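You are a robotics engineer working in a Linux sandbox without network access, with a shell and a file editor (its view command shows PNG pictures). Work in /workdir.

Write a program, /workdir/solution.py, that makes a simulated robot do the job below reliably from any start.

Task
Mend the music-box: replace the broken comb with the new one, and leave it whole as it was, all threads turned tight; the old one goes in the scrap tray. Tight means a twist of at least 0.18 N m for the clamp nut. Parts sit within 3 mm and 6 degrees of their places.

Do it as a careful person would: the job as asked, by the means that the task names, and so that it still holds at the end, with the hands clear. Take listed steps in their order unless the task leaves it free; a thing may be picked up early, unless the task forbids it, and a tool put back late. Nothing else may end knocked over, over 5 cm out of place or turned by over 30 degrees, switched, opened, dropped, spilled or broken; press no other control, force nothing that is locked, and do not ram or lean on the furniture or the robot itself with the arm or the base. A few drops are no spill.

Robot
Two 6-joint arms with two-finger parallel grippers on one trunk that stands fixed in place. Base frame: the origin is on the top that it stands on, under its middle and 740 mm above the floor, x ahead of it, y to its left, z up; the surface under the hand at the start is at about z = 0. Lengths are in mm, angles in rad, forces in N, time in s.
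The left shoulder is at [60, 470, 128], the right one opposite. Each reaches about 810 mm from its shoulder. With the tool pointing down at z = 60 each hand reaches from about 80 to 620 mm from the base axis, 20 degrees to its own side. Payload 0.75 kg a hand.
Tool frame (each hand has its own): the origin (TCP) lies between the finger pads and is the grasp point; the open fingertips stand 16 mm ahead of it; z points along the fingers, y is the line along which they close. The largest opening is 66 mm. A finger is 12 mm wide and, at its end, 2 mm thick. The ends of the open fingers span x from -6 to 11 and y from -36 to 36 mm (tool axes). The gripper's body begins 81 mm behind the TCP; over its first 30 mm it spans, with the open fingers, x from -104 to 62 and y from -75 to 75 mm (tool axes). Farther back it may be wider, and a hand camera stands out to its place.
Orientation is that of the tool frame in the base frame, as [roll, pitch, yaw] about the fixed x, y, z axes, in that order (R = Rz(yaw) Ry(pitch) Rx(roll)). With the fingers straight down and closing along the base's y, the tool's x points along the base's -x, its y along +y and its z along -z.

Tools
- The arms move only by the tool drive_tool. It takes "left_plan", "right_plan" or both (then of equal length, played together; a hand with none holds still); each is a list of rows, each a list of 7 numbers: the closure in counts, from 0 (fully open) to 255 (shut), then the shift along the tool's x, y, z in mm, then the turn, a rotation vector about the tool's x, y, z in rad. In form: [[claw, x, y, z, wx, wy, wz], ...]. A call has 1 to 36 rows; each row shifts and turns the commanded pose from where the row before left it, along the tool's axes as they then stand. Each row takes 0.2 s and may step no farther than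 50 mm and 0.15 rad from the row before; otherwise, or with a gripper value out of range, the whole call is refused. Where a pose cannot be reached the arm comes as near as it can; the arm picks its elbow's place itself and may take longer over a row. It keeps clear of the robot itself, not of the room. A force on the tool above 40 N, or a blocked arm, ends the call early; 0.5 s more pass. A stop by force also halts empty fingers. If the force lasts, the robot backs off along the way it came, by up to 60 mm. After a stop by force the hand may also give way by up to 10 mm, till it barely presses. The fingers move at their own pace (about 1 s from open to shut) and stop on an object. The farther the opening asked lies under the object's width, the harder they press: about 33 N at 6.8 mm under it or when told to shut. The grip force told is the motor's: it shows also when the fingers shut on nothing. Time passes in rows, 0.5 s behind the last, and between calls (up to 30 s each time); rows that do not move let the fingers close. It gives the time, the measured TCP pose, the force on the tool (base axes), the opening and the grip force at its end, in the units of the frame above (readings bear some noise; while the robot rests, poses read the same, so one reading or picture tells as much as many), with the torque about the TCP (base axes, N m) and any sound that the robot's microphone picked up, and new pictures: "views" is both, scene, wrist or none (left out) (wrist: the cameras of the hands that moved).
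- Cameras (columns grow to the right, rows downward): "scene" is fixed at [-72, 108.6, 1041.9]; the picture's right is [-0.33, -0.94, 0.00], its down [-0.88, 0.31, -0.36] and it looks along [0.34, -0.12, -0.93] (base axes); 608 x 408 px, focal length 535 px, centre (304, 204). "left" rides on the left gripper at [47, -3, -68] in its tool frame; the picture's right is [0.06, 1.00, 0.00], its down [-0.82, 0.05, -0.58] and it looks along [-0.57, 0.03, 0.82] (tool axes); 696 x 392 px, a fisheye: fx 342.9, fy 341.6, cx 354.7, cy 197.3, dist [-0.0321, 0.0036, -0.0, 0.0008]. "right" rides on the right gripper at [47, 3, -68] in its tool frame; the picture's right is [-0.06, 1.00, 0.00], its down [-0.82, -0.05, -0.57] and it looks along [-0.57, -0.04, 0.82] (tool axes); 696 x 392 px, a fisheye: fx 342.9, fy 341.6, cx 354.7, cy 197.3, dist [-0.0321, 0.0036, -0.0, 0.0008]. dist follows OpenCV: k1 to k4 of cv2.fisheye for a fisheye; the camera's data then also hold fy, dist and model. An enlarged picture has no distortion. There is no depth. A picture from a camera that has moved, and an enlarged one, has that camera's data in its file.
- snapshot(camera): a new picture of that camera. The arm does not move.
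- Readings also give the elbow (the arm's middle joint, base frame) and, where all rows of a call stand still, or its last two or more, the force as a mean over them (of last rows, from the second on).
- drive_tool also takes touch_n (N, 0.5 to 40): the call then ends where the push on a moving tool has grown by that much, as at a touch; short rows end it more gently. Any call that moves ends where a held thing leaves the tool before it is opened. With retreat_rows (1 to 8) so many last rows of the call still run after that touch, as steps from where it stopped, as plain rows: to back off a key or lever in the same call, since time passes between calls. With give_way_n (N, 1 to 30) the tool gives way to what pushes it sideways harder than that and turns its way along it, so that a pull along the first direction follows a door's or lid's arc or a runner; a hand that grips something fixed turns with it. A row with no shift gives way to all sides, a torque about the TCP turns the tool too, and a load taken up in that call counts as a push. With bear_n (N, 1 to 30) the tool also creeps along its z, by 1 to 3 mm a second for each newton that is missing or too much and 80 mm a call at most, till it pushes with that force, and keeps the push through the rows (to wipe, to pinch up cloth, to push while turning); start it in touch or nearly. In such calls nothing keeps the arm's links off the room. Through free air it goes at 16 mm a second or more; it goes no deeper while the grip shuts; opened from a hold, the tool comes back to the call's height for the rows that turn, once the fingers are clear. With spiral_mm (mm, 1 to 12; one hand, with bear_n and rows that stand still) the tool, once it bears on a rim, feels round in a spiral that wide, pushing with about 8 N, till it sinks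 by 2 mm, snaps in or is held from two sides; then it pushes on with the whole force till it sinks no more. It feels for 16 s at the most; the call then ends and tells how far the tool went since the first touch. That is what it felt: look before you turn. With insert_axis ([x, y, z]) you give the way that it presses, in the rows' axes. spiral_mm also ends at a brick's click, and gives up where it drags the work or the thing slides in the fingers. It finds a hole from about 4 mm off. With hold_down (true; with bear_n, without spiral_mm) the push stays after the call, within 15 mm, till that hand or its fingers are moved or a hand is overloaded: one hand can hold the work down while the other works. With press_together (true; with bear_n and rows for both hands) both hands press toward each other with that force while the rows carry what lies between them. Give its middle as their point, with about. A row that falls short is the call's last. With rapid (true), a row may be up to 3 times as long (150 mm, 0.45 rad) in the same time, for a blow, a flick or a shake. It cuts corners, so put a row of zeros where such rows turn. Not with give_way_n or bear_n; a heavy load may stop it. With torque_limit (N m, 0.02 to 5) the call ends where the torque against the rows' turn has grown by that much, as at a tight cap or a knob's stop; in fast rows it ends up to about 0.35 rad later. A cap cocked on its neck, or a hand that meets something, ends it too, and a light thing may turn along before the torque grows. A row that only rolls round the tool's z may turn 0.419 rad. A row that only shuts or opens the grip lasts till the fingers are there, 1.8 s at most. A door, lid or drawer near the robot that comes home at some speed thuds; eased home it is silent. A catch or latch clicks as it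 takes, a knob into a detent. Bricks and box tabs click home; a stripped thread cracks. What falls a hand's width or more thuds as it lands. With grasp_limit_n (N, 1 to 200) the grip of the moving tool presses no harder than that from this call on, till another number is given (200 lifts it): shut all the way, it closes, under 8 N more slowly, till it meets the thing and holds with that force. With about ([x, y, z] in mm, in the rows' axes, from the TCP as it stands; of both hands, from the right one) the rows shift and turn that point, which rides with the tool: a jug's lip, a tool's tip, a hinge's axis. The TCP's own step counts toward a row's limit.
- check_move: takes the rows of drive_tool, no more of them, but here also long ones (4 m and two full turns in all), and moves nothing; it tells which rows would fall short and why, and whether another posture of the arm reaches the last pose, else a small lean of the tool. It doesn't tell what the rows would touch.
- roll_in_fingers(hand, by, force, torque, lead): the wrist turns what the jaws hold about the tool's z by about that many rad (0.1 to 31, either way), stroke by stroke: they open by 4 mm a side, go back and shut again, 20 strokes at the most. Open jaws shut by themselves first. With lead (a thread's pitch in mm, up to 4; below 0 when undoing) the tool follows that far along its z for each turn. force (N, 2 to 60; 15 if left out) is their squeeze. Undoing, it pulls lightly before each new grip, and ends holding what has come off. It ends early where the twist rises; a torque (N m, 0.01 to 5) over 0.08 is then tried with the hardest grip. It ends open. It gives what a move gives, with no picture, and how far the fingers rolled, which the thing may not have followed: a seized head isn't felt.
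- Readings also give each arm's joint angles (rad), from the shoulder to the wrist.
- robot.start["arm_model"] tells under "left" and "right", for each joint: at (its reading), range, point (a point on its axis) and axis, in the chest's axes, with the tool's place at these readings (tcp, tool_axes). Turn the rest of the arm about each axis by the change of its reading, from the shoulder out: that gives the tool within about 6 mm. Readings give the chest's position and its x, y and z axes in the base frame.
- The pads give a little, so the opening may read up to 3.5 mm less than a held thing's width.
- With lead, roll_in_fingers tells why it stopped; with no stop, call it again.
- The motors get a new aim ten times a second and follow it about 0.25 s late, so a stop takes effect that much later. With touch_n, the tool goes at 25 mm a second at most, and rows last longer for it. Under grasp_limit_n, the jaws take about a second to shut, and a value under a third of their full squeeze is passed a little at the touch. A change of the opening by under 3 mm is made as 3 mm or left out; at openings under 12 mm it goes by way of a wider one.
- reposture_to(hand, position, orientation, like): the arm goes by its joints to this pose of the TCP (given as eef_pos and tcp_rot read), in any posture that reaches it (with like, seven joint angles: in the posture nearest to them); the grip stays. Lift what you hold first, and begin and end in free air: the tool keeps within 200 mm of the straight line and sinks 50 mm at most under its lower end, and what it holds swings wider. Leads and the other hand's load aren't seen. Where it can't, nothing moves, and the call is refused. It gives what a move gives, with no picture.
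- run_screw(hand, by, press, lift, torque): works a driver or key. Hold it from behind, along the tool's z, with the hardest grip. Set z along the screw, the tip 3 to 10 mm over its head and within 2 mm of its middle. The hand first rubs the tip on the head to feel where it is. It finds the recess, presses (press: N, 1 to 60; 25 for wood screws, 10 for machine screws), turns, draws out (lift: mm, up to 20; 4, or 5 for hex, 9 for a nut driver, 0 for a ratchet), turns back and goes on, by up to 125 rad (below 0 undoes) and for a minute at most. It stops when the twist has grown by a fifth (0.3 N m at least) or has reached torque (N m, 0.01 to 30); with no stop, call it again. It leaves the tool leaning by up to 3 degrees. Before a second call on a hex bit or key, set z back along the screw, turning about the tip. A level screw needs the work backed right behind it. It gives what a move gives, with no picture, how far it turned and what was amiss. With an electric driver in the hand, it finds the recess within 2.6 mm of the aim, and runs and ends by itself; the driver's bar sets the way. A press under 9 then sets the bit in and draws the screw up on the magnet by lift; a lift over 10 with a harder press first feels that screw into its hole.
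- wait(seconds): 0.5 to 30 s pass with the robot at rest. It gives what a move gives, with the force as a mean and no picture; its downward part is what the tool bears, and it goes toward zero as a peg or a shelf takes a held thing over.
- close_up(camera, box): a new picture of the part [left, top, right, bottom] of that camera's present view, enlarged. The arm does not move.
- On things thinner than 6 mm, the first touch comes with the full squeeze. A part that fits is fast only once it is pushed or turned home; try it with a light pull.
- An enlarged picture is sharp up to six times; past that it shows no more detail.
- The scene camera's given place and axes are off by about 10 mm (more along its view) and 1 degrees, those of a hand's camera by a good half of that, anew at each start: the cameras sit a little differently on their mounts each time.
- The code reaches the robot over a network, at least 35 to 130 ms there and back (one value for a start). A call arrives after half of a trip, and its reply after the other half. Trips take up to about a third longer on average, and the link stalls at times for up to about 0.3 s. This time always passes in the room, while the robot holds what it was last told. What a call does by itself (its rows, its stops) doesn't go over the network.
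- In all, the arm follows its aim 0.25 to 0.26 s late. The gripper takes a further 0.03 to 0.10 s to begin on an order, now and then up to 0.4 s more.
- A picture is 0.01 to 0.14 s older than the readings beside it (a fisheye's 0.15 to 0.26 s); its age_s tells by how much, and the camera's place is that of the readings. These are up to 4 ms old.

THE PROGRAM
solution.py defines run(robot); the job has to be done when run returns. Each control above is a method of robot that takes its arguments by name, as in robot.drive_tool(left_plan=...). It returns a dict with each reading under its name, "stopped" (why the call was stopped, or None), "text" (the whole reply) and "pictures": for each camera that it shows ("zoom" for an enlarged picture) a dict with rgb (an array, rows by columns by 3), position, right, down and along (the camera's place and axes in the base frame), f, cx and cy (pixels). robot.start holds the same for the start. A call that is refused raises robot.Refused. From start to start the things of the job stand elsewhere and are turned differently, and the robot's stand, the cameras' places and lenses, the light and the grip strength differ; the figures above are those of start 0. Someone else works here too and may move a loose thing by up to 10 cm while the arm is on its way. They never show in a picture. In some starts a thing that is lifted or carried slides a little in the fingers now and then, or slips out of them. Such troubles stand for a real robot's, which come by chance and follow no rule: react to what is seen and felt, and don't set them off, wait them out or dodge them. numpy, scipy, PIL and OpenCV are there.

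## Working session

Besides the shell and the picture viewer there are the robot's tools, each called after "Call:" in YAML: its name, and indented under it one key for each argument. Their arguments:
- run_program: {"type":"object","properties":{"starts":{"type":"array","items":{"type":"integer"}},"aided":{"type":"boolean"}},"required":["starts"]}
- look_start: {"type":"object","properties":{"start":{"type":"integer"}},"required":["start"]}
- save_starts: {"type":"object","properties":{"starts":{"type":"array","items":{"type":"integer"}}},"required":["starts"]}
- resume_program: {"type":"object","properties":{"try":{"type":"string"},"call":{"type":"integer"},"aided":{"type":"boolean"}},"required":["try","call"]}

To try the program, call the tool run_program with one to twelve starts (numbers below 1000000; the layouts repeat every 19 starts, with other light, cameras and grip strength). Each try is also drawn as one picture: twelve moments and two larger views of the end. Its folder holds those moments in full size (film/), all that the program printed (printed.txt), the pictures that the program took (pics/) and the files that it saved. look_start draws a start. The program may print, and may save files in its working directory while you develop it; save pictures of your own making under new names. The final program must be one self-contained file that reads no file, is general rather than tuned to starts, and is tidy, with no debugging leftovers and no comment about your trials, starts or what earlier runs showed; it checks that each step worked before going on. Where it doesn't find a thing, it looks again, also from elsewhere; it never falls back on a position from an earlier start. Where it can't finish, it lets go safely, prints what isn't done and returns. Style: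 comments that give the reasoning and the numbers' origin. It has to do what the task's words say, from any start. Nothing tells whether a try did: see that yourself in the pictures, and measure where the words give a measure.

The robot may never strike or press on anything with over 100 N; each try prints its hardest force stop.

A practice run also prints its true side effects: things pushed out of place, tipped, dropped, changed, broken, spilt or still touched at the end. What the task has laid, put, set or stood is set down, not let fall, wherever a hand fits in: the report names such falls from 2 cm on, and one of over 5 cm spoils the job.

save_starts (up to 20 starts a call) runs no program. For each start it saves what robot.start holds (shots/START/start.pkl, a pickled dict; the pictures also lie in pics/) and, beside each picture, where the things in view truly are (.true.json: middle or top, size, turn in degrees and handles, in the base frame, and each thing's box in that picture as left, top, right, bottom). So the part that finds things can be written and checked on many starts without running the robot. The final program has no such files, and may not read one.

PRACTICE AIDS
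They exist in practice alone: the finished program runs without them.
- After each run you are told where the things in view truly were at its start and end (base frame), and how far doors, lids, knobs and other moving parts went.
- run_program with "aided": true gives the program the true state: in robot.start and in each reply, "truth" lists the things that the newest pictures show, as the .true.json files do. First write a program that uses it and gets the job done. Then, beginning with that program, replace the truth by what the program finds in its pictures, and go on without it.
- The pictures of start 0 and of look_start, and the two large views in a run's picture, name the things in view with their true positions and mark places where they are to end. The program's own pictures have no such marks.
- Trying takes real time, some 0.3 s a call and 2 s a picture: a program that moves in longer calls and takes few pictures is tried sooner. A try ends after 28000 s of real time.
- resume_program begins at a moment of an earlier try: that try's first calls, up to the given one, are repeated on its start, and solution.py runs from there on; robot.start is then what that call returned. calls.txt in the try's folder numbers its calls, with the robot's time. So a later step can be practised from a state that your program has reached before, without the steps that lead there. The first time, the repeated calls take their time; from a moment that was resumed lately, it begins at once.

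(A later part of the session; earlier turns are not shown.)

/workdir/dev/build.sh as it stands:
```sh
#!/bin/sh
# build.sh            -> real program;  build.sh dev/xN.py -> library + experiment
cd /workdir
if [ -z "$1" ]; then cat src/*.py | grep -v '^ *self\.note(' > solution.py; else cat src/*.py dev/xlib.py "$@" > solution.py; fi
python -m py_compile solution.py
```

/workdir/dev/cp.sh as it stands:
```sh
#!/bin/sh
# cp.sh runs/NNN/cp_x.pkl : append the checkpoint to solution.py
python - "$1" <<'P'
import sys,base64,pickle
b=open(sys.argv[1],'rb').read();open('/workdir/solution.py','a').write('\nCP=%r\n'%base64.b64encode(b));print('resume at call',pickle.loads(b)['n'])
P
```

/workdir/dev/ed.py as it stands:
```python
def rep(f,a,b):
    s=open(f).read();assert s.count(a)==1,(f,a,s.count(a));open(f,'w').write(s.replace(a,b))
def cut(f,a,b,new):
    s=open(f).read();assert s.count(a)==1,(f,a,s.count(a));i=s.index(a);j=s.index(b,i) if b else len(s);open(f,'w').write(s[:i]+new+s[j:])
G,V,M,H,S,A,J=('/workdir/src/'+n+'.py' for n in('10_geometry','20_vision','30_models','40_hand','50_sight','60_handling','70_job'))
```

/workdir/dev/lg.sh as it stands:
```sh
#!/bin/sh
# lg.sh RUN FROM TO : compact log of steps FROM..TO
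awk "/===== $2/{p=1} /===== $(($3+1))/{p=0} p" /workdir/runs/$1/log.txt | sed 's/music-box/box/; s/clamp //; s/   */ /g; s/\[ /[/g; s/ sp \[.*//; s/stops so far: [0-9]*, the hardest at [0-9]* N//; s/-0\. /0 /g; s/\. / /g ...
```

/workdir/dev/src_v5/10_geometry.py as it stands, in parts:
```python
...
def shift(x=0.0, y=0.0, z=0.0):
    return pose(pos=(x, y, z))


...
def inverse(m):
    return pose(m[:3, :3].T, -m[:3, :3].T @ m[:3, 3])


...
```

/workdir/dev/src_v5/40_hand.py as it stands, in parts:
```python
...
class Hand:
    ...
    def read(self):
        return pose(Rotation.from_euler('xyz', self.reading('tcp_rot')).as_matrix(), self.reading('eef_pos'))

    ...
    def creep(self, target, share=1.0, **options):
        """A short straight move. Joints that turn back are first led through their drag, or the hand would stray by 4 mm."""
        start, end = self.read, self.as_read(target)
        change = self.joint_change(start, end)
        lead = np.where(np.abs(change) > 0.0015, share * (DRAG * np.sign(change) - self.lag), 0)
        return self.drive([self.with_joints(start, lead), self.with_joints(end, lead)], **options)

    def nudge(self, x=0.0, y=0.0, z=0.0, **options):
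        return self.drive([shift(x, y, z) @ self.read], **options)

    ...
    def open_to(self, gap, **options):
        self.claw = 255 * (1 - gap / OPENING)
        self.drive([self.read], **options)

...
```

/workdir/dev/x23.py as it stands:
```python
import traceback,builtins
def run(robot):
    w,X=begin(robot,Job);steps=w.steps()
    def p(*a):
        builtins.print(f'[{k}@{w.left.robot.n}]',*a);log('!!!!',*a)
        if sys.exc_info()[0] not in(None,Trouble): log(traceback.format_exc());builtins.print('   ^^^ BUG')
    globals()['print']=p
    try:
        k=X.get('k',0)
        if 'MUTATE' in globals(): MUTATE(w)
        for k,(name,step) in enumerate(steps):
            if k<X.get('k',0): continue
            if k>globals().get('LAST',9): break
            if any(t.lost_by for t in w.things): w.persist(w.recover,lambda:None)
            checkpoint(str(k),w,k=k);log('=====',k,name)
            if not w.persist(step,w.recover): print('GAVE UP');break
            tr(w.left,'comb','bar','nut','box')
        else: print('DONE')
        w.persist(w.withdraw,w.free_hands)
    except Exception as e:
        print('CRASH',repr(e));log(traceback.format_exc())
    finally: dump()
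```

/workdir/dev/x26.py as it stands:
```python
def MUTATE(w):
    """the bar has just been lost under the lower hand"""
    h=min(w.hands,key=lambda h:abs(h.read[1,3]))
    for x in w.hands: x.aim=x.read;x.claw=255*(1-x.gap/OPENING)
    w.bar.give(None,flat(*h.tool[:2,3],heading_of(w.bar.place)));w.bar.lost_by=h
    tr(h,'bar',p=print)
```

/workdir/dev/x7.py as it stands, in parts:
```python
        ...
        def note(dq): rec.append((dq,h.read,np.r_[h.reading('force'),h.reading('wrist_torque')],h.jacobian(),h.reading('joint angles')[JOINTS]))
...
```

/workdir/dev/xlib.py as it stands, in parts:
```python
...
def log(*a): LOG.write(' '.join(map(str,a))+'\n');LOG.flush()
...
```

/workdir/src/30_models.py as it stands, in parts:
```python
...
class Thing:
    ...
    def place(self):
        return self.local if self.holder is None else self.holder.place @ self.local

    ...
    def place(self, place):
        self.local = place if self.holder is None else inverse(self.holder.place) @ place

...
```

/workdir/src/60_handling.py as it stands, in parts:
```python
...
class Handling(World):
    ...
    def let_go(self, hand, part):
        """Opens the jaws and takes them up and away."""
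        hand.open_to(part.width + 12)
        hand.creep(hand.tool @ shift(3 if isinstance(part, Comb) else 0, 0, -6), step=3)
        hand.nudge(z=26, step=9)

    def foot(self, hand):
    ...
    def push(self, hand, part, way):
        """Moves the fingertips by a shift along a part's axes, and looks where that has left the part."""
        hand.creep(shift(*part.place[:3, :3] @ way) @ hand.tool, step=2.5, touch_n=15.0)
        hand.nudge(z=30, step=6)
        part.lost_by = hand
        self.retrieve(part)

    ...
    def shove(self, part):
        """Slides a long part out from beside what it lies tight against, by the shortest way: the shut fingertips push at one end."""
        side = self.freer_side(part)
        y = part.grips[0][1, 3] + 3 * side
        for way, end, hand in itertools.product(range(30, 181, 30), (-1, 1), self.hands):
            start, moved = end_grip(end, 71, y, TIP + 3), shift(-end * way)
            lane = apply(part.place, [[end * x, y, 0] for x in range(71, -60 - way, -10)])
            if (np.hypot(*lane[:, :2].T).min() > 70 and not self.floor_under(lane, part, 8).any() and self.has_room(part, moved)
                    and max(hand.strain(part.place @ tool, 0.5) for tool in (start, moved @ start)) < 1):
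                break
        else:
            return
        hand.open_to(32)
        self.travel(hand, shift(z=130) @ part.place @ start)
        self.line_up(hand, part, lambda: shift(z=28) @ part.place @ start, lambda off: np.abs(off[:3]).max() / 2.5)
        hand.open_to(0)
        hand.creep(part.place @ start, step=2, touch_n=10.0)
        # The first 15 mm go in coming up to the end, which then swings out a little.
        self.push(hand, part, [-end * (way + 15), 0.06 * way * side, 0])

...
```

```bash
cd /workdir && python - <<'P'
exec(open('dev/ed.py').read())
rep(A,"""        hand.creep(shift(*part.place[:3, :3] @ way) @ hand.tool, step=2.5, touch_n=15.0)
""","""        # Sideways, the joints' friction alone can read as over 15 N.
        hand.creep(shift(*part.place[:3, :3] @ way) @ hand.tool, step=2.5, touch_n=28.0)
""")
rep(A,"y = part.grips[0][1, 3] + 3 * side","y = part.grips[0][1, 3] + 5 * side")
rep(A,"0.06 * way * side","0.1 * way * side")
P
echo LAST=6 > /tmp/last.py; sh dev/build.sh dev/x23.py dev/x26.py /tmp/last.py; sh dev/cp.sh runs/048_start11/cp_6.pkl
```

```text
resume at call 428
```

Call:
resume_program:
  try: "048_start11"
  call: 475
  aided: true

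```text
start 11: the program ran to its end; ended at 1134 s after 268 calls; force stops 0; side effects: none; picture: runs/057_start11/film.png
truly, at the start (base frame, mm): musical box middle [293.0, 14.0, 40.0], turned -46.0 degrees; new comb middle [232.0, -317.0, 5.0], turned 130.0 degrees; clamp bar middle [267.0, -11.0, 56.0], turned -46.0 degrees; clamp nut middle [238.0, 19.0, 67.0], turned -46.0 degrees; clamp nut middle [296.0, -42.0, 67.0], turned -46.0 degrees; broken comb middle [283.0, 3.0, 47.0], turned -46.0 degrees; scrap tray inside top [243.0, 359.0, 4.0], turned -117.0 degrees; leaflet middle [573.0, 35.0, 133.0], turned -88.0 degrees; scrap tray middle [243.0, 359.0, 13.0], turned -117.0 degrees
truly, at the end (base frame, mm): musical box middle [293.0, 14.0, 40.0], turned -46.0 degrees; new comb middle [283.0, 3.0, 47.0], turned -47.0 degrees; clamp bar middle [267.0, -11.0, 56.0], turned -47.0 degrees; clamp nut middle [201.0, 59.0, 33.0], turned 131.0 degrees; clamp nut middle [325.0, -70.0, 33.0], turned -49.0 degrees; broken comb middle [244.0, 365.0, 9.0], turned 63.0 degrees; scrap tray inside top [243.0, 359.0, 4.0], turned -117.0 degrees; scrap tray middle [243.0, 359.0, 13.0], turned -117.0 degrees
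[6@428]    truth [('clamp bar', [275.0, -90.0, 11.0], -46.0, 90)]
[6@565] Trouble: the clamp bar is not where it was.
[6@638] Trouble: the clamp bar is nowhere to be seen.
```

```bash
cd /workdir && sh dev/lg.sh 057_start11 6 6 | head -90; grep -n "truth" runs/057_start11/log.txt | cut -c1-140 | head -30
```

```text
===== 6 put back the bar
 #4 t=738 see l bar 0.89 n=118 d [-0.9 12.2 4.6 2.2 1.2 0.5] tcp [-71.5 6.6 153.1]
 #5 t=741 see l bar 0.91 n=120 d [-3 1.4 -3.5 -0.1 -0.6 -0.9] tcp [-73.1 -0.7 72.1]
 #6 t=745 see l bar 0.91 n=120 d [-0.7 0.4 -0.3 0 0 -0.1] tcp [-72.9 -5.5 45.5]
 [464 drive_tool] left hand out of reach, approached as far as the arm can: row 34 (row 34: joint 2 at its end (1 is at the shoulder); short by 5.0 mm and 0.0 r
 [465 drive_tool] left hand out of reach, approached as far as the arm can: row 4 (row 4: the arm is stretched; short by 7.0 mm and 0.0 rad)
 #7 t=764 see l box 0.75 n=228 d [-4.4 15.8 -1.7 -1.3 -1.3 0.8] tcp [-1.6 -50.1 193.7]
 #7 fallen l bar | 0.88 p0 [309 -148 1.] h-45 t0 | 0.88 p0 [309 -148 1.] h135 t0 | 0.81 p0 [306 -142 10.] h134 t5
 #8 t=770 see l box 0.74 n=163 d [2.1 0.2 -2.9 -0.2 -0.3 -0.8] tcp [28.8 -60.6 117.8]
 #8 fallen l bar | 0.88 p0 [311 -149 -3.] h135 t3 | 0.88 p0 [311 -149 -3.] h-45 t3 | 0.88 p0 [311 -150 -3.] h-44 t2
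 #9 t=784 see r bar 0.90 n=119 d [1 -10 5 -1.3 -0.8 0.4] tcp [50 -8.6 159.8]
 #10 t=787 see r bar 0.89 n=118 d [5.6 -2.6 -2.9 0.3 0.3 -1.4] tcp [52 -1.2 60.7]
 #11 t=791 see r bar 0.86 n=114 d [1 -0.6 -0.9 0.2 0.1 -0.2] tcp [51.2 -1.1 32 ]
 #12 t=795 see r bar 0.88 n=116 d [0.3 -0.2 0 0.1 0 0 ] tcp [47.5 0.7 31.1]
 down bar [-0.68 -0.82 -0.39 0.1 -0.13 0.36] F [1.7 1.4 6 ] T [-0.28 0.25 -0.01] z 18.4
 #13 t=800 held r bar 0.82 n=98 [21.8 0 0.1 0 0 -0.6] gap 21.6
 #14 t=804 held r bar 0.84 n=101 [21.8 0.2 0.4 0.1 -0.1 -0.5] gap 21.6
 #15 t=808 held r bar 0.81 n=98 [22.4 0 0.8 -0.3 -0.5 -0.6] gap 21.6
 [500 drive_tool] stopped in row 35 (right hand): TOUCH; CP now lies on the row's line, as far along as the tool got
 set down bar [1.65] F [-0.4 -0.3 -1.4] T [0.21 -0.23 -0.03] z 18.8
 #16 t=823 see r bar 0.85 n=113 d [-2.6 0.1 -0.5 0.2 0 0.2] tcp [46.8 -3.1 48.5]
 #17 t=827 see r bar 0.90 n=111 d [-4.3 -0.5 1.1 0 0.4 1.9] tcp [23.1 -0.2 157.4]
 #18 t=830 see r bar 0.84 n=112 d [4 -0.4 -2.1 0 0.1 -1.5] tcp [27.8 3.5 65.4]
 #19 t=834 see r bar 0.84 n=112 d [1.6 -0.5 -0.1 0.1 -0.3 -0.5] tcp [27.6 -0.3 31.9]
 down bar [1.27 0.91 0 -0.07 0.37 0.83] F [1.1 2.1 5.7] T [-0.19 0.23 -0.07] z 18.0
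 #20 t=839 held r bar 0.85 n=101 [2.3 0.3 0 1.3 0.7 0.5] gap 21.3
 #21 t=842 held r bar 0.81 n=96 [2.4 0.3 -0.1 1.2 0.8 0.5] gap 21.3
 #22 t=847 held r bar 0.53 n=66 [1.1 0 0 0 1.2 0.6] gap 21.3
 #22 t=847 see r box 0.67 n=82 d [4.2 -13.6 -0.5 0 1.3 0.6] tcp [125.5 -34.7 124.8]
 #23 t=851 held r bar 0.60 n=74 [2.2 0.2 -0.4 0.6 1 0.4] gap 21.3
 #23 t=851 see r box 0.63 n=54 d [0.9 -1.8 -3.4 0.4 0.5 0.1] tcp [27.3 -39.2 118.7]
 holes bar [-0.94 -3.5 48.42 -0.94 -3.09 48.22] F [-6.8 -14.8 -4.3] T [0.28 -0.1 0.04] z 118.7
 #24 t=856 held r bar 0.81 n=96 [2.3 0.1 -0.5 0.4 1 0.4] gap 21.3
 #24 t=856 see r box 0.54 n=44 d [-1.7 -0.1 -0.3 0.1 -0.4 -0.3] tcp [27 -32.3 94.5]
 holes bar [-1.11 4.79 23.43 -1.11 3.9 24.08] F [0.8 1.8 3.1] T [-0.3 0.15 -0.06] z 94.5
 #25 t=861 held r bar 0.70 n=85 [2.2 0.2 -0.1 0.7 0.8 0.5] gap 21.3
 #25 t=861 see r box 0.56 n=42 d [1.5 -0.2 0.3 0 0.3 -0.2] tcp [29.3 -35.6 89.5]
 holes bar [1.01 0.88 19.51 1.01 0.43 19.33] F [1.4 3.7 2 ] T [-0.24 0.03 0 ] z 89.5
 #26 t=866 held r bar 0.67 n=81 [2.2 0.2 -0.1 0.9 0.8 0.5] gap 21.3
 #26 t=866 see r box 0.59 n=44 d [0.1 0.1 0 -0.1 0.1 0 ] tcp [28.5 -35.8 89.4]
 holes bar [0.26 0.29 19.4 0.25 0.27 19.2 ] F [3.1 6.2 2.5] T [-0.37 -0.01 0.01] z 89.4
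 [540 drive_tool] stopped in row 13 (right hand): TOUCH; CP now lies on the row's line, as far along as the tool got
 [541 drive_tool] stopped in row 8 (right hand): TOUCH; CP now lies on the row's line, as far along as the tool got
 [542 drive_tool] stopped in row 8 (right hand): TOUCH; CP now lies on the row's line, as far along as the tool got
 [543 drive_tool] stopped in row 6 (right hand): TOUCH; CP now lies on the row's line, as far along as the tool got
 #27 t=877 held r bar 0.60 n=74 [2.1 0.3 0.1 0.9 1.2 0.6] gap 21.3
 #27 t=877 see r box 0.58 n=42 d [3 0.2 0.9 0 0.1 -0.1] tcp [30.3 -37.2 80.8]
 holes bar [1.98 -0.77 12.04 1.96 -1.04 10.65] F [-2.3 -4.8 -1.9] T [0.28 -0.11 0 ] z 80.8
 [546 drive_tool] the right tool went since the first touch: [-1.9, -0.3, -1.0]
 #28 t=898 held r bar 0.64 n=78 [2.1 0.4 -0.1 1 1.6 0.1] gap 21.3
 #28 t=898 see r box 0.51 n=65 d [0.4 -0.1 -0.5 -0.1 0 -0.3] tcp [28.8 -37.9 66.1]
 holes bar [0.19 -0.74 -1.79 0.15 -1.75 -4.35] F [13 20.4 5.4] T [-0.17 0.34 0.02] z 66.1
 #29 t=904 see r box 0.54 n=233 d [-3 0.5 1.5 -0.1 -0.6 0.6] tcp [22 -48.1 89.3]
 #29 t=904 part r bar 0.15 n=20 [0 -0.1 0.6 0.7 0.3 0 ]
 #30 t=908 see r box 0.61 n=265 d [-1 0.3 -0.4 0.2 0.1 2.1] tcp [24.2 -38 206.7]
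 #30 t=908 part r bar 0.13 n=18 [0 -0.1 1.7 0.3 0.5 0.1]
 #31 t=912 see r box 0.66 n=233 d [1.2 0.4 -0.8 0.2 0 0.3] tcp [-6.1 -28.3 203.9]
 #31 t=912 part r bar 0.07 n=10 [-0.1 -0.2 6.9 0.9 1 0.3]
 #32 t=914 see r box 0.60 n=299 d [-5.3 -2.8 1.6 -0.3 -0.1 -1.1] tcp [70.6 -81.1 195.3]
 #32 t=914 part r bar 0.15 n=17 [0.1 0 0.9 0.3 1.9 0 ]
 #33 t=918 see r box 0.69 n=177 d [2.5 2.2 0.2 -0.4 -0.2 0.5] tcp [-18.2 -87.6 208.1]
 #33 t=918 part r bar 0.19 n=19 [0 -0.1 -0.5 0.5 0.6 -0.1]
!!!! Trouble: the bar is not where it was.
 #34 t=922 see r box 0.62 n=268 d [0.8 1.2 0.2 -0.1 0 0.6] tcp [26.6 -33.5 201.3]
 #34 fallen r bar | 0.50 p0 [315 32 68.] h132 t3 | 0.49 p0 [315 33 68.] h-48 t3 | 0.49 p0 [319 35 58.] h132 t6
 #35 t=928 see r box 0.62 n=249 d [2.7 -2.3 0 0.6 0.2 -0.1] tcp [37.4 3.7 177.1]
 #35 fallen r bar | 0.45 p0 [331 26 57.] h-49 t4 | 0.44 p0 [334 22 56.] h131 t4 | 0.44 p0 [325 31 58.] h-49 t6
 #36 t=933 see r box 0.79 n=239 d [-0.4 1.2 -1 0 0 0 ] tcp [-8 -23.3 185.2]
 #36 fallen r bar | 0.41 p0 [294 59 62.] h-47 t15 | 0.39 p0 [294 59 62.] h133 t16 | 0.36 p0 [319 49 79.] h-54 t16
 #37 t=938 see r box 0.72 n=253 d [0.8 -0.7 1.4 0.2 -0.1 0.3] tcp [12.9 -6.9 188.4]
 #37 fallen r bar | 0.50 p0 [311 44 59.] h131 t7 | 0.47 p0 [311 45 58.] h-49 t6 | 0.41 p0 [298 59 58.] h-48 t6
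 #38 t=943 see r box 0.64 n=311 d [-6.5 -2.3 0.1 -0.6 0 -1.3] tcp [71.9 -82.8 191.1]
 #38 fallen r bar | 0.78 p1 [352 86 1.] h-47 t0 | 0.77 p1 [352 86 1.] h133 t0 | 0.76 p0 [267 -5 58.] h-53 t9
 #39 t=949 see r box 0.60 n=232 d [5.4 0.7 -0.2 0.4 0.3 0.4] tcp [39.9 28.4 124.3]
 #39 fallen r bar
 #40 t=955 see r box 0.75 n=240 d [-4.6 1.4 -0.9 -0.5 -0.5 -0.1] tcp [-23.5 -85.7 191.2]
 #40 fallen r bar | 0.57 p0 [267 -6 53.] h129 t3 | 0.57 p0 [267 -5 53.] h-51 t3 | 0.53 p1 [326 112 1.] h133 t0
 #41 t=960 see r box 0.59 n=261 d [1.1 -0.3 0.2 0.2 0.1 0.2] tcp [25.4 -35.4 174 ]
 #41 fallen r bar | 0.59 p0 [264 -5 57.] h-53 t7 | 0.59 p0 [264 -5 57.] h-53 t8 | 0.59 p0 [264 -5 57.] h127 t8
 #42 fallen r bar
 #43 fallen r bar
 #44 fallen r bar
 #45 fallen r bar
 #46 t=990 see r box 0.66 n=341 d [-5.1 -3.3 0 0.1 -0.4 -0.8] tcp [19.8 -160.5 200.3]
 #46 fallen r bar | 0.57 p0 [254 -29 29.] h-47 t12 | 0.57 p0 [254 -29 29.] h133 t12 | 0.55 p0 [248 -9 13.] h-48 t7
 #47 t=996 see r box 0.58 n=293 d [3.6 2.2 0.4 -0.1 0.1 -0.4] tcp [-11 -78.6 145.2]
 #47 fallen r bar | 0.49 p0 [264 -7 65.] h-49 t12 | 0.49 p0 [264 -7 65.] h132 t12
 #48 t=1001 see r box 0.70 n=67 d [-4.1 3.2 3.4 -0.5 -0.2 1 ] tcp [140.2 -25.8 197.3]
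 #48 fallen r bar | 0.45 p0 [330 10 82.] h130 t10 | 0.44 p0 [330 10 82.] h-50 t10 | 0.36 p0 [351 -12 82.] h126 t18
 #49 t=1006 see r box 0.65 n=117 d [3.6 1.4 -3.4 0.5 -0.1 0.8] tcp [17.2 -2.6 189.4]
1:!!!!    truth [('clamp bar', [275.0, -90.0, 11.0], -46.0, 90)]
4:   truth [('clamp bar', [275.0, -90.0, 11.0], -46.0, 90)]
7:   truth [('clamp bar', [275.0, -90.0, 11.0], -46.0, 90)]
11:   truth [('clamp bar', [270.0, -95.0, 4.0], -46.0, 0)]
14:   truth [('clamp bar', [270.0, -95.0, 4.0], -46.0, 0)]
24:   truth [('clamp bar', [314.0, -141.0, 4.0], -45.0, 0)]
27:   truth [('clamp bar', [314.0, -141.0, 4.0], -45.0, 0)]
83:   truth [('clamp bar', [263.0, -13.0, 65.0], -52.0, 10)]
86:   truth [('clamp bar', [263.0, -13.0, 65.0], -52.0, 10)]
89:   truth [('clamp bar', [263.0, -13.0, 65.0], -52.0, 10)]
92:   truth [('clamp bar', [263.0, -13.0, 65.0], -52.0, 10)]
95:   truth [('clamp bar', [263.0, -13.0, 65.0], -52.0, 10)]
98:   truth [('clamp bar', [263.0, -13.0, 65.0], -52.0, 10)]
101:   truth [('clamp bar', [263.0, -13.0, 65.0], -52.0, 10)]
104:   truth [('clamp bar', [263.0, -13.0, 65.0], -52.0, 10)]
106:   truth [('clamp bar', [263.0, -13.0, 65.0], -52.0, 10)]
108:   truth [('clamp bar', [263.0, -13.0, 65.0], -52.0, 10)]
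110:   truth [('clamp bar', [263.0, -13.0, 65.0], -52.0, 10)]
112:   truth [('clamp bar', [263.0, -13.0, 65.0], -52.0, 10)]
115:   truth [('clamp bar', [263.0, -13.0, 65.0], -52.0, 10)]
118:   truth [('clamp bar', [263.0, -13.0, 65.0], -52.0, 10)]
121:   truth [('clamp bar', [263.0, -13.0, 65.0], -52.0, 10)]
124:   truth [('clamp bar', [263.0, -13.0, 65.0], -52.0, 10)]
127:   truth [('clamp bar', [263.0, -13.0, 65.0], -52.0, 10)]
130:   truth [('clamp bar', [263.0, -13.0, 65.0], -52.0, 10)]
133:   truth [('clamp bar', [263.0, -13.0, 65.0], -52.0, 10)]
136:   truth [('clamp bar', [263.0, -13.0, 65.0], -52.0, 10)]
139:   truth [('clamp bar', [263.0, -13.0, 65.0], -52.0, 10)]
142:   truth [('clamp bar', [263.0, -13.0, 65.0], -52.0, 10)]
145:   truth [('clamp bar', [263.0, -13.0, 65.0], -52.0, 10)]
```

```bash
cd /workdir && sed -n '536,560p' runs/057_start11/calls.txt | cut -c1-200; ls runs/057_start11/pics | sed -n '26,34p'; sed -n 64,82p runs/057_start11/log.txt | cut -c1-260; cat dev/mont.py
```

```text
536 798.5 s drive_tool
537 799.3 s drive_tool
538 800.4 s wait
539 800.4 s snapshot
540 802.9 s drive_tool
541 803.9 s wait
542 804.0 s snapshot
543 807.0 s drive_tool
544 808.1 s wait
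545 808.2 s snapshot
546 810.6 s drive_tool
547 818.3 s drive_tool
548 819.3 s drive_tool
549 820.9 s drive_tool
550 822.0 s drive_tool
551 823.1 s wait
552 823.2 s snapshot
553 824.0 s drive_tool
554 825.6 s drive_tool
555 826.7 s wait
556 826.8 s snapshot
557 828.4 s drive_tool
558 829.5 s wait
559 829.5 s snapshot
560 832.4 s drive_tool
585_right.png
591_right.json
591_right.png
595_right.json
595_right.png
598_right.json
598_right.png
605_right.json
605_right.png
  #27 t=877 see r music-box 0.58 n=42 d [ 3.   0.2  0.9  0.   0.1 -0.1] tcp [ 30.3 -37.2  80.8] sp [0.22 0.34 0.85]
  holes clamp bar [ 1.98 -0.77 12.04  1.96 -1.04 10.65] F [-2.3 -4.8 -1.9] T [ 0.28 -0.11  0.  ] z 80.8
   [546 drive_tool] the right tool went since the first touch: [-1.9, -0.3, -1.0]
  #28 t=898 held r clamp bar 0.64 n=78 [ 2.1  0.4 -0.1  1.   1.6  0.1] gap 21.3
  #28 t=898 see r music-box 0.51 n=65 d [ 0.4 -0.1 -0.5 -0.1  0.  -0.3] tcp [ 28.8 -37.9  66.1] sp [0.15 0.29 0.73]
  holes clamp bar [ 0.19 -0.74 -1.79  0.15 -1.75 -4.35] F [13.  20.4  5.4] T [-0.17  0.34  0.02] z 66.1
  #29 t=904 see r music-box 0.54 n=233 d [-3.   0.5  1.5 -0.1 -0.6  0.6] tcp [ 22.  -48.1  89.3] sp [0.09 0.17 0.27]
  #29 t=904 part r clamp bar 0.15 n=20 [ 0.  -0.1  0.6  0.7  0.3  0. ]
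  #30 t=908 see r music-box 0.61 n=265 d [-1.   0.3 -0.4  0.2  0.1  2.1] tcp [ 24.2 -38.  206.7] sp [0.51 0.63 0.88]
  #30 t=908 part r clamp bar 0.13 n=18 [-0.  -0.1  1.7  0.3  0.5  0.1]
  #31 t=912 see r music-box 0.66 n=233 d [ 1.2  0.4 -0.8  0.2  0.   0.3] tcp [ -6.1 -28.3 203.9] sp [0.59 0.66 1.36]
  #31 t=912 part r clamp bar 0.07 n=10 [-0.1 -0.2  6.9  0.9  1.   0.3]
  #32 t=914 see r music-box 0.60 n=299 d [-5.3 -2.8  1.6 -0.3 -0.1 -1.1] tcp [ 70.6 -81.1 195.3] sp [0.39 0.59 0.61]
  #32 t=914 part r clamp bar 0.15 n=17 [ 0.1 -0.   0.9  0.3  1.9  0. ]
  #33 t=918 see r music-box 0.69 n=177 d [ 2.5  2.2  0.2 -0.4 -0.2  0.5] tcp [-18.2 -87.6 208.1] sp [0.74 1.65 1.74]
  #33 t=918 part r clamp bar 0.19 n=19 [ 0.  -0.1 -0.5  0.5  0.6 -0.1]
!!!! Trouble: the clamp bar is not where it was.
  #34 t=922 see r music-box 0.62 n=268 d [ 0.8  1.2  0.2 -0.1  0.   0.6] tcp [ 26.6 -33.5 201.3] sp [0.5  0.56 0.75]
  #34 fallen r clamp bar | 0.50 p0 [315.  32.  68.] h132 t3 | 0.49 p0 [315.  33.  68.] h-48 t3 | 0.49 p0 [319.  35.  58.] h132 t6
import cv2,numpy as np,sys
def mont(fs,out='/tmp/m0.png',cols=2,scale=1.0,label=True):
    ims=[]
    for f in fs:
        im=cv2.imread(f) if isinstance(f,str) else f
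        if scale!=1: im=cv2.resize(im,None,fx=scale,fy=scale,interpolation=cv2.INTER_AREA if scale<1 else cv2.INTER_CUBIC)
        if label and isinstance(f,str):
            cv2.putText(im,f.split('/')[-1][:-4] if '/pics/' not in f else f.split('/')[-3]+'/'+f.split('/')[-1][:-4],(4,14),0,0.45,(255,0,255),1)
        ims.append(im)
    h=max(i.shape[0] for i in ims);w=max(i.shape[1] for i in ims)
    rows=(len(ims)+cols-1)//cols
    M=np.zeros((rows*h,cols*w,3),np.uint8)
    for k,i in enumerate(ims): M[k//cols*h:k//cols*h+i.shape[0],k%cols*w:k%cols*w+i.shape[1]]=i
    cv2.imwrite(out,M)
if __name__=='__main__':
    mont(sys.argv[3:],cols=int(sys.argv[1]),scale=float(sys.argv[2]))
```

```bash
cd /workdir && ls runs/057_start11/pics/*.png | sed -n '27,32p'; python dev/mont.py 2 1 $(ls runs/057_start11/pics/*.png | sed -n '28,31p')
```

```text
runs/057_start11/pics/640_right.png
runs/057_start11/pics/646_right.png
runs/057_start11/pics/650_right.png
runs/057_start11/pics/655_right.png
runs/057_start11/pics/658_right.png
runs/057_start11/pics/661_right.png
```

View /tmp/m0.png

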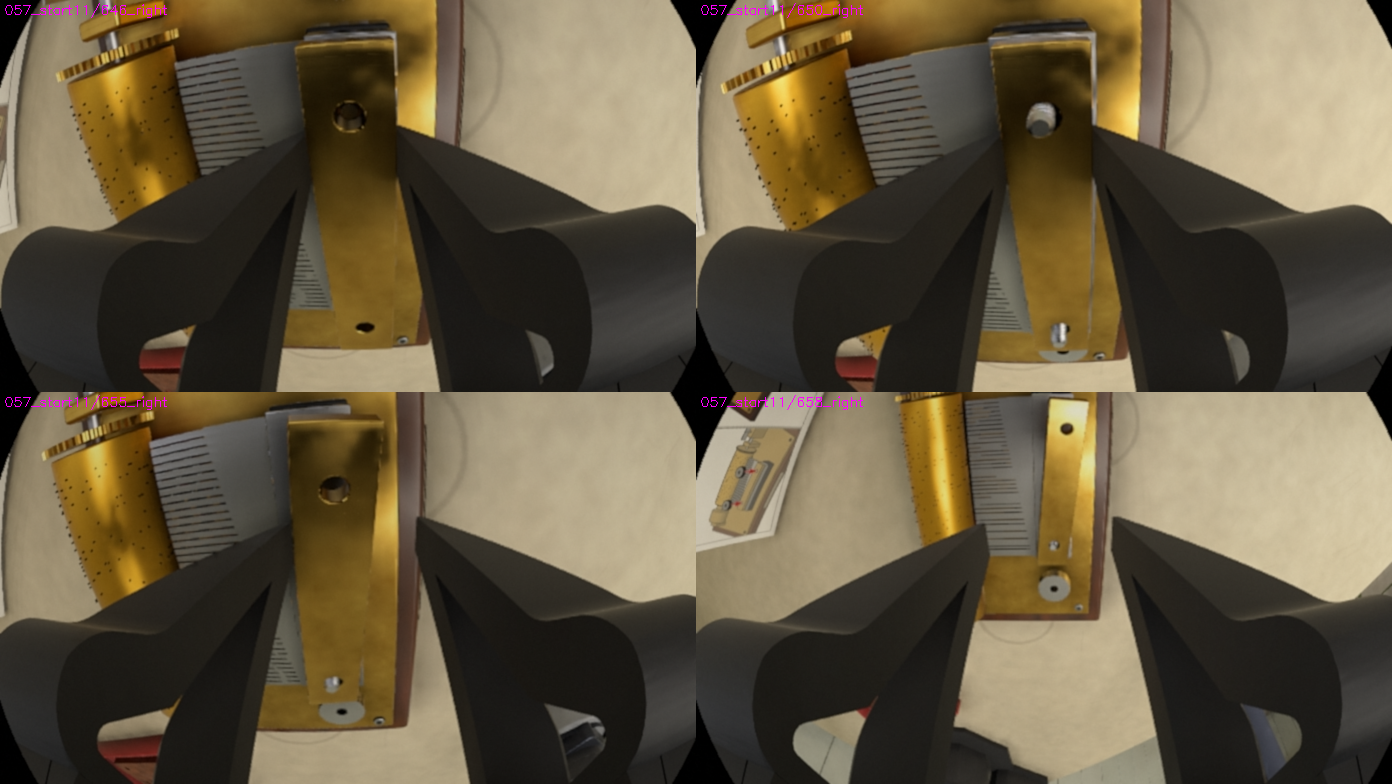

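```bash
cd /workdir && cat > dev/spring.py <<'P'
import re,glob,sys,numpy as np
num=lambda s:np.array([float(x) for x in re.findall(r'-?\d+\.?\d*',s)])
for f in sorted(sum((glob.glob(f'runs/{p}_*/log.txt') for p in sys.argv[1:]),[])):
    L=open(f).read().split('\n');spiral=False;out=[]
    for i,l in enumerate(L):
        if 'since the first touch' in l: spiral=True
        if l.startswith('====='): spiral=False
        if l.strip().startswith('holes') and 'nut' not in l and 'see' in L[i+1] and 'held' not in L[i+1] and 'tcp' in L[i-1] and 'tcp' in L[i+1]:
            a=num(L[i-1].split('tcp')[1].split(']')[0]);b=num(L[i+1].split('tcp')[1].split(']')[0]);F=num(l.split('F')[1].split(']')[0])
            out.append(f"{'bar' if 'bar' in l else 'comb'}{'*' if spiral else ''} d={np.round(b-a,1)[:2]} F={F[:2]}");spiral=False
    print(f.split('/')[1],' | '.join(out))
P
python dev/spring.py 047 048 055 057
```

```text
047_start41 comb* d=[8.3 0. ] F=[1.3 3.7] | bar d=[ 0.6 -1.2] F=[2.7 3.1]
047_start52 comb d=[-2.2 -0.1] F=[-0.5 -0.9] | bar* d=[0.3 1.4] F=[0.2 1.8]
047_start53 comb d=[9.2 1.6] F=[ 0.6 -0.7] | bar* d=[-1.1  1.4] F=[-2.7  7.2]
048_start0 comb* d=[ 3.1 -5.4] F=[3.3 3.7] | bar d=[-1.5  0.8] F=[ 0.7 -0.4]
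048_start11 comb d=[-0.2 -0.8] F=[ 3.9 14.9]
048_start15 comb* d=[18.6 -9.9] F=[ 5.6 -5.9] | bar* d=[ 6.1 -8.2] F=[ 4.3 -1.5]
048_start2 comb* d=[ 4.2 -4.2] F=[-1.4 -9.2]
048_start5 comb* d=[ 1.  -8.7] F=[ 2.9 -1.7] | bar* d=[-1.2  0.9] F=[-0.2 -0.9]
048_start8 comb* d=[ 7.5 -0.5] F=[-0.2  0.6]
055_start39 bar d=[ 0.7 -0.8] F=[ 0.  -1.3]
055_start42 comb* d=[ 9.2 -1.3] F=[1.5 1.7] | bar d=[ 0.1 -0.5] F=[-0.2 -1.1]
055_start44 
055_start45 comb d=[7.3 1.4] F=[-1.7 -6.6] | bar d=[-0.1  0.8] F=[-0.1 -0.9]
055_start47 comb d=[-4.2  1.4] F=[ -3.5 -12.6] | bar d=[ 1.5 -2.2] F=[-0.7  0.5]
055_start48 comb* d=[9.5 0. ] F=[-0.6 -2.7] | bar* d=[-0.9  0.5] F=[ 2.6 -6.4]
055_start50 comb d=[8.7 1.7] F=[ 0.2 -2.4] | bar* d=[0.3 1.8] F=[ 1.4 -4.5]
055_start52 comb d=[-2.   0.4] F=[-1.  -4.6] | bar d=[ 0.6 -1.7] F=[-0.2 -2.1]
055_start60 comb* d=[ 3.8 -0.4] F=[0.  0.4] | bar* d=[ 5.4 -0.4] F=[-0.9  2.5]
055_start72 comb* d=[-2.  2.] F=[-1.  -2.9] | bar d=[-1.3 -0.9] F=[ 0.  -1.3]
057_start11 bar* d=[ -6.8 -10.2] F=[13.  20.4] | bar d=[-1.4  1.1] F=[0.  1.6]
```

```bash
cd /workdir && python - <<'P'
exec(open('dev/ed.py').read())
rep(A,'''        hand.open_to(part.width + 12)
        hand.creep(hand.tool @ shift(3 if isinstance(part, Comb) else 0, 0, -6), step=3)
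        hand.nudge(z=26, step=9)
''','''        clear = hand.tool @ shift(2 if isinstance(part, Comb) else 0)
        hand.open_to(part.width + 12)
        # An arm that was pushing sideways strays once it is free, and a finger would drag the part up. Each stage makes up for that.
        for rise in (1.5, 4, 7):
            self.note(hand, 'let go', part, (inverse(clear) @ hand.tool)[:3, 3])
            hand.creep(clear @ shift(z=-rise), 0.7, step=3)
        hand.nudge(z=26, step=9)
        self.note(hand, 'gone', part, (inverse(clear) @ hand.tool)[:3, 3])
''')
P
echo LAST=6 > /tmp/last.py; sh dev/build.sh dev/x23.py; cat src/50_sight.py
```

```text
# ---------------------------------------------------------------- keeping track of the things

class Trouble(Exception):
    """A step did not work out."""


# The part of the table that the arms serve, as its middle and its reach along x and y.
TABLE_MIDDLE, TABLE_REACH = np.array([230.0, 0.0, 0.0]), (290, 520)
# Right fits find 60 to 95 % of a thing's edges, wrong ones under half. Glare and shade can cost a right one more,
# so less will do where the thing shows just where it was expected.
SURE, LIKELY = 0.55, 0.4
WIDE = (8, 6, 4, 3, 2, 1.5)


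def best_of(fits):
    return max(fits, key=lambda f: f.score)


def laid_flat(place, height):
    return flat(*place[:2, 3], heading_of(place), height)


def facing_as_before(thing, place):
    """A nut that lies flat looks the same all round, and the bar from both ends. They keep the heading that is nearest to their last."""
    turned = wrap(heading_of(thing.place) - heading_of(place))
    if not thing.swing:
        return place @ flat(0, 0, turned)
    return place @ flat(0, 0, math.pi) if isinstance(thing, Bar) and abs(turned) > math.pi / 2 else place


class World:
    """What is known of the things, and the ways to look at them."""

    def __init__(self, robot):
        readings = dict(robot.start)
        self.left, self.right = self.hands = [Hand(robot, side, readings) for side in ('left', 'right')]
        self.box, self.tray = Box(), Tray()
        self.old, self.new = Comb('broken comb', 'rust', LESS_RED | DARKER), Comb('new comb', 'steel', WARMER | DARKER)
        self.bar, self.nuts = Bar(), [Nut(-1), Nut(1)]
        self.things = [self.box, self.tray, self.old, self.new, self.bar, *self.nuts]
        for part in (self.old, self.bar, *self.nuts):
            part.give(self.box, part.seat)

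    def model(self, thing):
        return model_of(thing, self.things)

    def load(self, hand):
        return next((thing for thing in self.things if thing.holder is hand), None)

    def check_hold(self, hand):
        part = self.load(hand)
        if part and hand.gap < part.width - 6:
            part.give(None)
            part.lost_by = hand
            raise Trouble(f'the {part.name} has slipped out of the {hand.side} hand')

    def sweep(self, view, thing, centre, reach, headings, step, doubt):
        """Fits of a thing at the likeliest places in a wide area, best first."""
        sightings = [(view, self.model(thing))]
        starts = scan(*sightings[0], centre, reach, headings, step, most=6)
        # A wrist that is tilted against its readings shows a tall thing askew, so edges are also sought farther off.
        fits = [best_of(fit(sightings, start, doubt, first + WIDE) for first in ((), (16, 12))) for _, start in starts]
        return sorted(fits, key=lambda f: -f.score)

    def without_others(self, view, thing):
        """Masks the other things on the table, whose many edges could pass for this one's."""
        for other in self.things:
            if other is not thing and other.known and other.holder is None:
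                view = view.without(other.place, other.bulk)
        return view

    def may_be(self, view, thing, fitted):
        """The round feet of the trunk and the arms could pass for a nut, and so could the pictures on the leaflet beyond x = 470."""
        at = fitted.place[:3, 3]
        return (fitted.score > LIKELY and thing.has_its_colour(view, fitted.place)
                and np.hypot(*at[:2]) > 60 and min(hand.distance(at) for hand in self.hands) > 110 and at[0] < 470)

    def hints(self, thing):
        """Where on the table the scene camera may be showing a thing, best first. These places are some 20 mm off."""
        view = self.without_others(View(self.left.call('snapshot', camera='scene')['pictures']['scene']), thing)
        fits = []
        for posture in thing.postures:
            thing.lie(posture)
            headings = np.radians(range(0, 360 if thing.swing else 1, max(thing.stride, 6)))
            fits += self.sweep(view, thing, TABLE_MIDDLE, TABLE_REACH, headings, 3.0, [20, 20, 8, 0.015, 0.015, 0.1])
        places = []
        for f in sorted(fits, key=lambda f: -f.score):
            if self.may_be(view, thing, f) and all(apart(f.place, other) > 15 for other in places):
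                places.append(laid_flat(f.place, 0))
        return places

    def fit_around(self, view, thing, guess, doubt, reach, pivot=(0, 0, 0)):
        """The best fit from the last known place, or from the likeliest places within reach of it."""
        reaches = WIDE
        if isinstance(thing, Nut) and np.linalg.norm(view.eye(thing.place)) < 130:
            # This close a nut's knurls are 3 px deep, and its rim is their mean.
            view, reaches = view.copy().smooth(2.0), (8, 6, 5, 5)
        sightings = [(view, self.model(thing))]
        step = max(1.0, max(reach) / 6)
        starts = [start for _, start in search(*sightings[0], thing.place, lattice(reach, [step] * 3), span=2.5, most=2)]
        return best_of(fit(sightings, guess, doubt, reaches, start, pivot) for start in [thing.place, *starts])

    def look(self, hand):
        """A picture from a hand's camera, with the fingers and their load masked. Measures how the load sits in them."""
        whole = hand.look()
        view, part = hand.without_fingers(whole), self.load(hand)
        if part is None:
            return view
        self.check_hold(hand)
        # A nut stands out in front of the fingers.
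        shown = whole if isinstance(part, Nut) else view
        guess, pivot = hand.tool @ part.as_gripped, apply(inverse(part.local), [0, 0, TIP - 5])
        best = self.fit_around(shown, part, guess, part.play, (0, 0, 0), pivot)
        if best.score < SURE + 0.1:
            slid = self.fit_around(shown, part, part.place, part.play + part.slide, (6, 6, 6), pivot)
            if slid.score > max(best.score + 0.1, LIKELY):
                best, part.as_gripped = slid, inverse(hand.tool) @ slid.place
        self.note(hand, 'held', part, best)
        if best.score > LIKELY:
            part.place = best.place
        return view.without(part.place, [shrunk(block, -1.5) for block in part.blocks])

    def see(self, hand, thing):
        """Measures where a thing is in a new picture from that hand. Tells whether it was found."""
        view = self.look(hand)
        if thing.holder is None:
            return self.see_standing(hand, thing, view)
        return self.see_standing(hand, thing.holder, view) and self.see_resting(hand, thing, view)

    def see_resting(self, hand, part, view):
        """Fits a part on the box or in the tray."""
        level = tilt_of(part.local) < 0.01
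        if part.on_studs and tilt_of(part.local) < 0.1:
            # The studs leave it half a millimetre of play, but it may be stuck anywhere up their length.
            tilt = 0.002 if isinstance(part, Nut) else 0.03
            guess = self.box.place @ shift(z=part.raised) @ part.seat
            best = self.fit_around(view, part, guess, [0.3, 0.3, 4, tilt, tilt, 0.007], (0, 0, 12))
        else:
            doubt = [3, 3, 0.1, 0.002, 0.002, 0.05] if level else [3, 3, 2, 0.04, 0.04, 0.05]
            best = self.fit_around(view, part, part.place, doubt, (12, 12, 0))
        self.note(hand, 'part', part, best)
        if best.score < LIKELY:
            return False
        height = part.local[2, 3]
        part.place = facing_as_before(part, best.place)
        if part.seated or level and not part.on_studs:
            part.local = laid_flat(part.local, part.seat[2, 3] if part.seated else height)
        return True

    def see_standing(self, hand, thing, view):
        """Fits a thing on the table, first where it is expected and then all round there.

        It stands level and at a known height, which tells the readings' error in tilt and height.
        """
        guess = thing.place
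        far, askew = hand.doubt()
        if isinstance(thing, Nut):
            # It is too small to tell a tilt.
            askew = 0.004
        best, needed = Fit(guess), SURE
        if hand.anchored_at is not None:
            pivot = apply(inverse(guess), hand.tool[:3, 3])
            best = self.fit_around(view, thing, guess, [far] * 3 + [askew, askew, askew + (0.05 if thing.posture == 1 else 0.01)], [2 * far, 2 * far, far], pivot)
            if thing.seen_by is hand and np.linalg.norm(apply(best.place, pivot) - hand.tool[:3, 3]) < 2 * far:
                needed = LIKELY
        if best.score < SURE + 0.1 or thing.seen_by is not hand:
            wide = self.sweep(view, thing, guess[:3, 3], 130, thing.headings(), 3.0, [20, 20, 12, askew, askew, 0.1])[0]
            # A corner or two can be fitted in many ways, so it takes a good part of a thing to show that it has moved.
            part_seen = wide.count / len(self.model(thing)(view.eye(wide.place)))
            if wide.score > max(best.score + 0.03, SURE) and wide.score * part_seen > 0.22:
                best = wide
        self.note(hand, 'see', thing, best)
        if best.score < needed or tilt_of(best.place) > 0.2:
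            return False
        seen = facing_as_before(thing, best.place)
        rot, turned = levelling(seen), wrap(heading_of(guess) - heading_of(seen))
        if hand.anchored_at is None and abs(turned) < 0.15:
            # The scene camera's headings are good to a degree or two, better than those of a wrist.
            rot = turn([0, 0, turned]) @ rot
        tcp = hand.tool[:3, 3]
        known = shift(*tcp) @ pose(rot) @ shift(*-tcp) @ seen
        if abs(known[2, 3] - guess[2, 3]) > 2 * far + 6:
            return False
        known[2, 3] = guess[2, 3]
        hand.anchor(seen, known)
        view.camera = hand.tool @ hand.mount
        thing.place, thing.seen_by = known, hand
        return True
```

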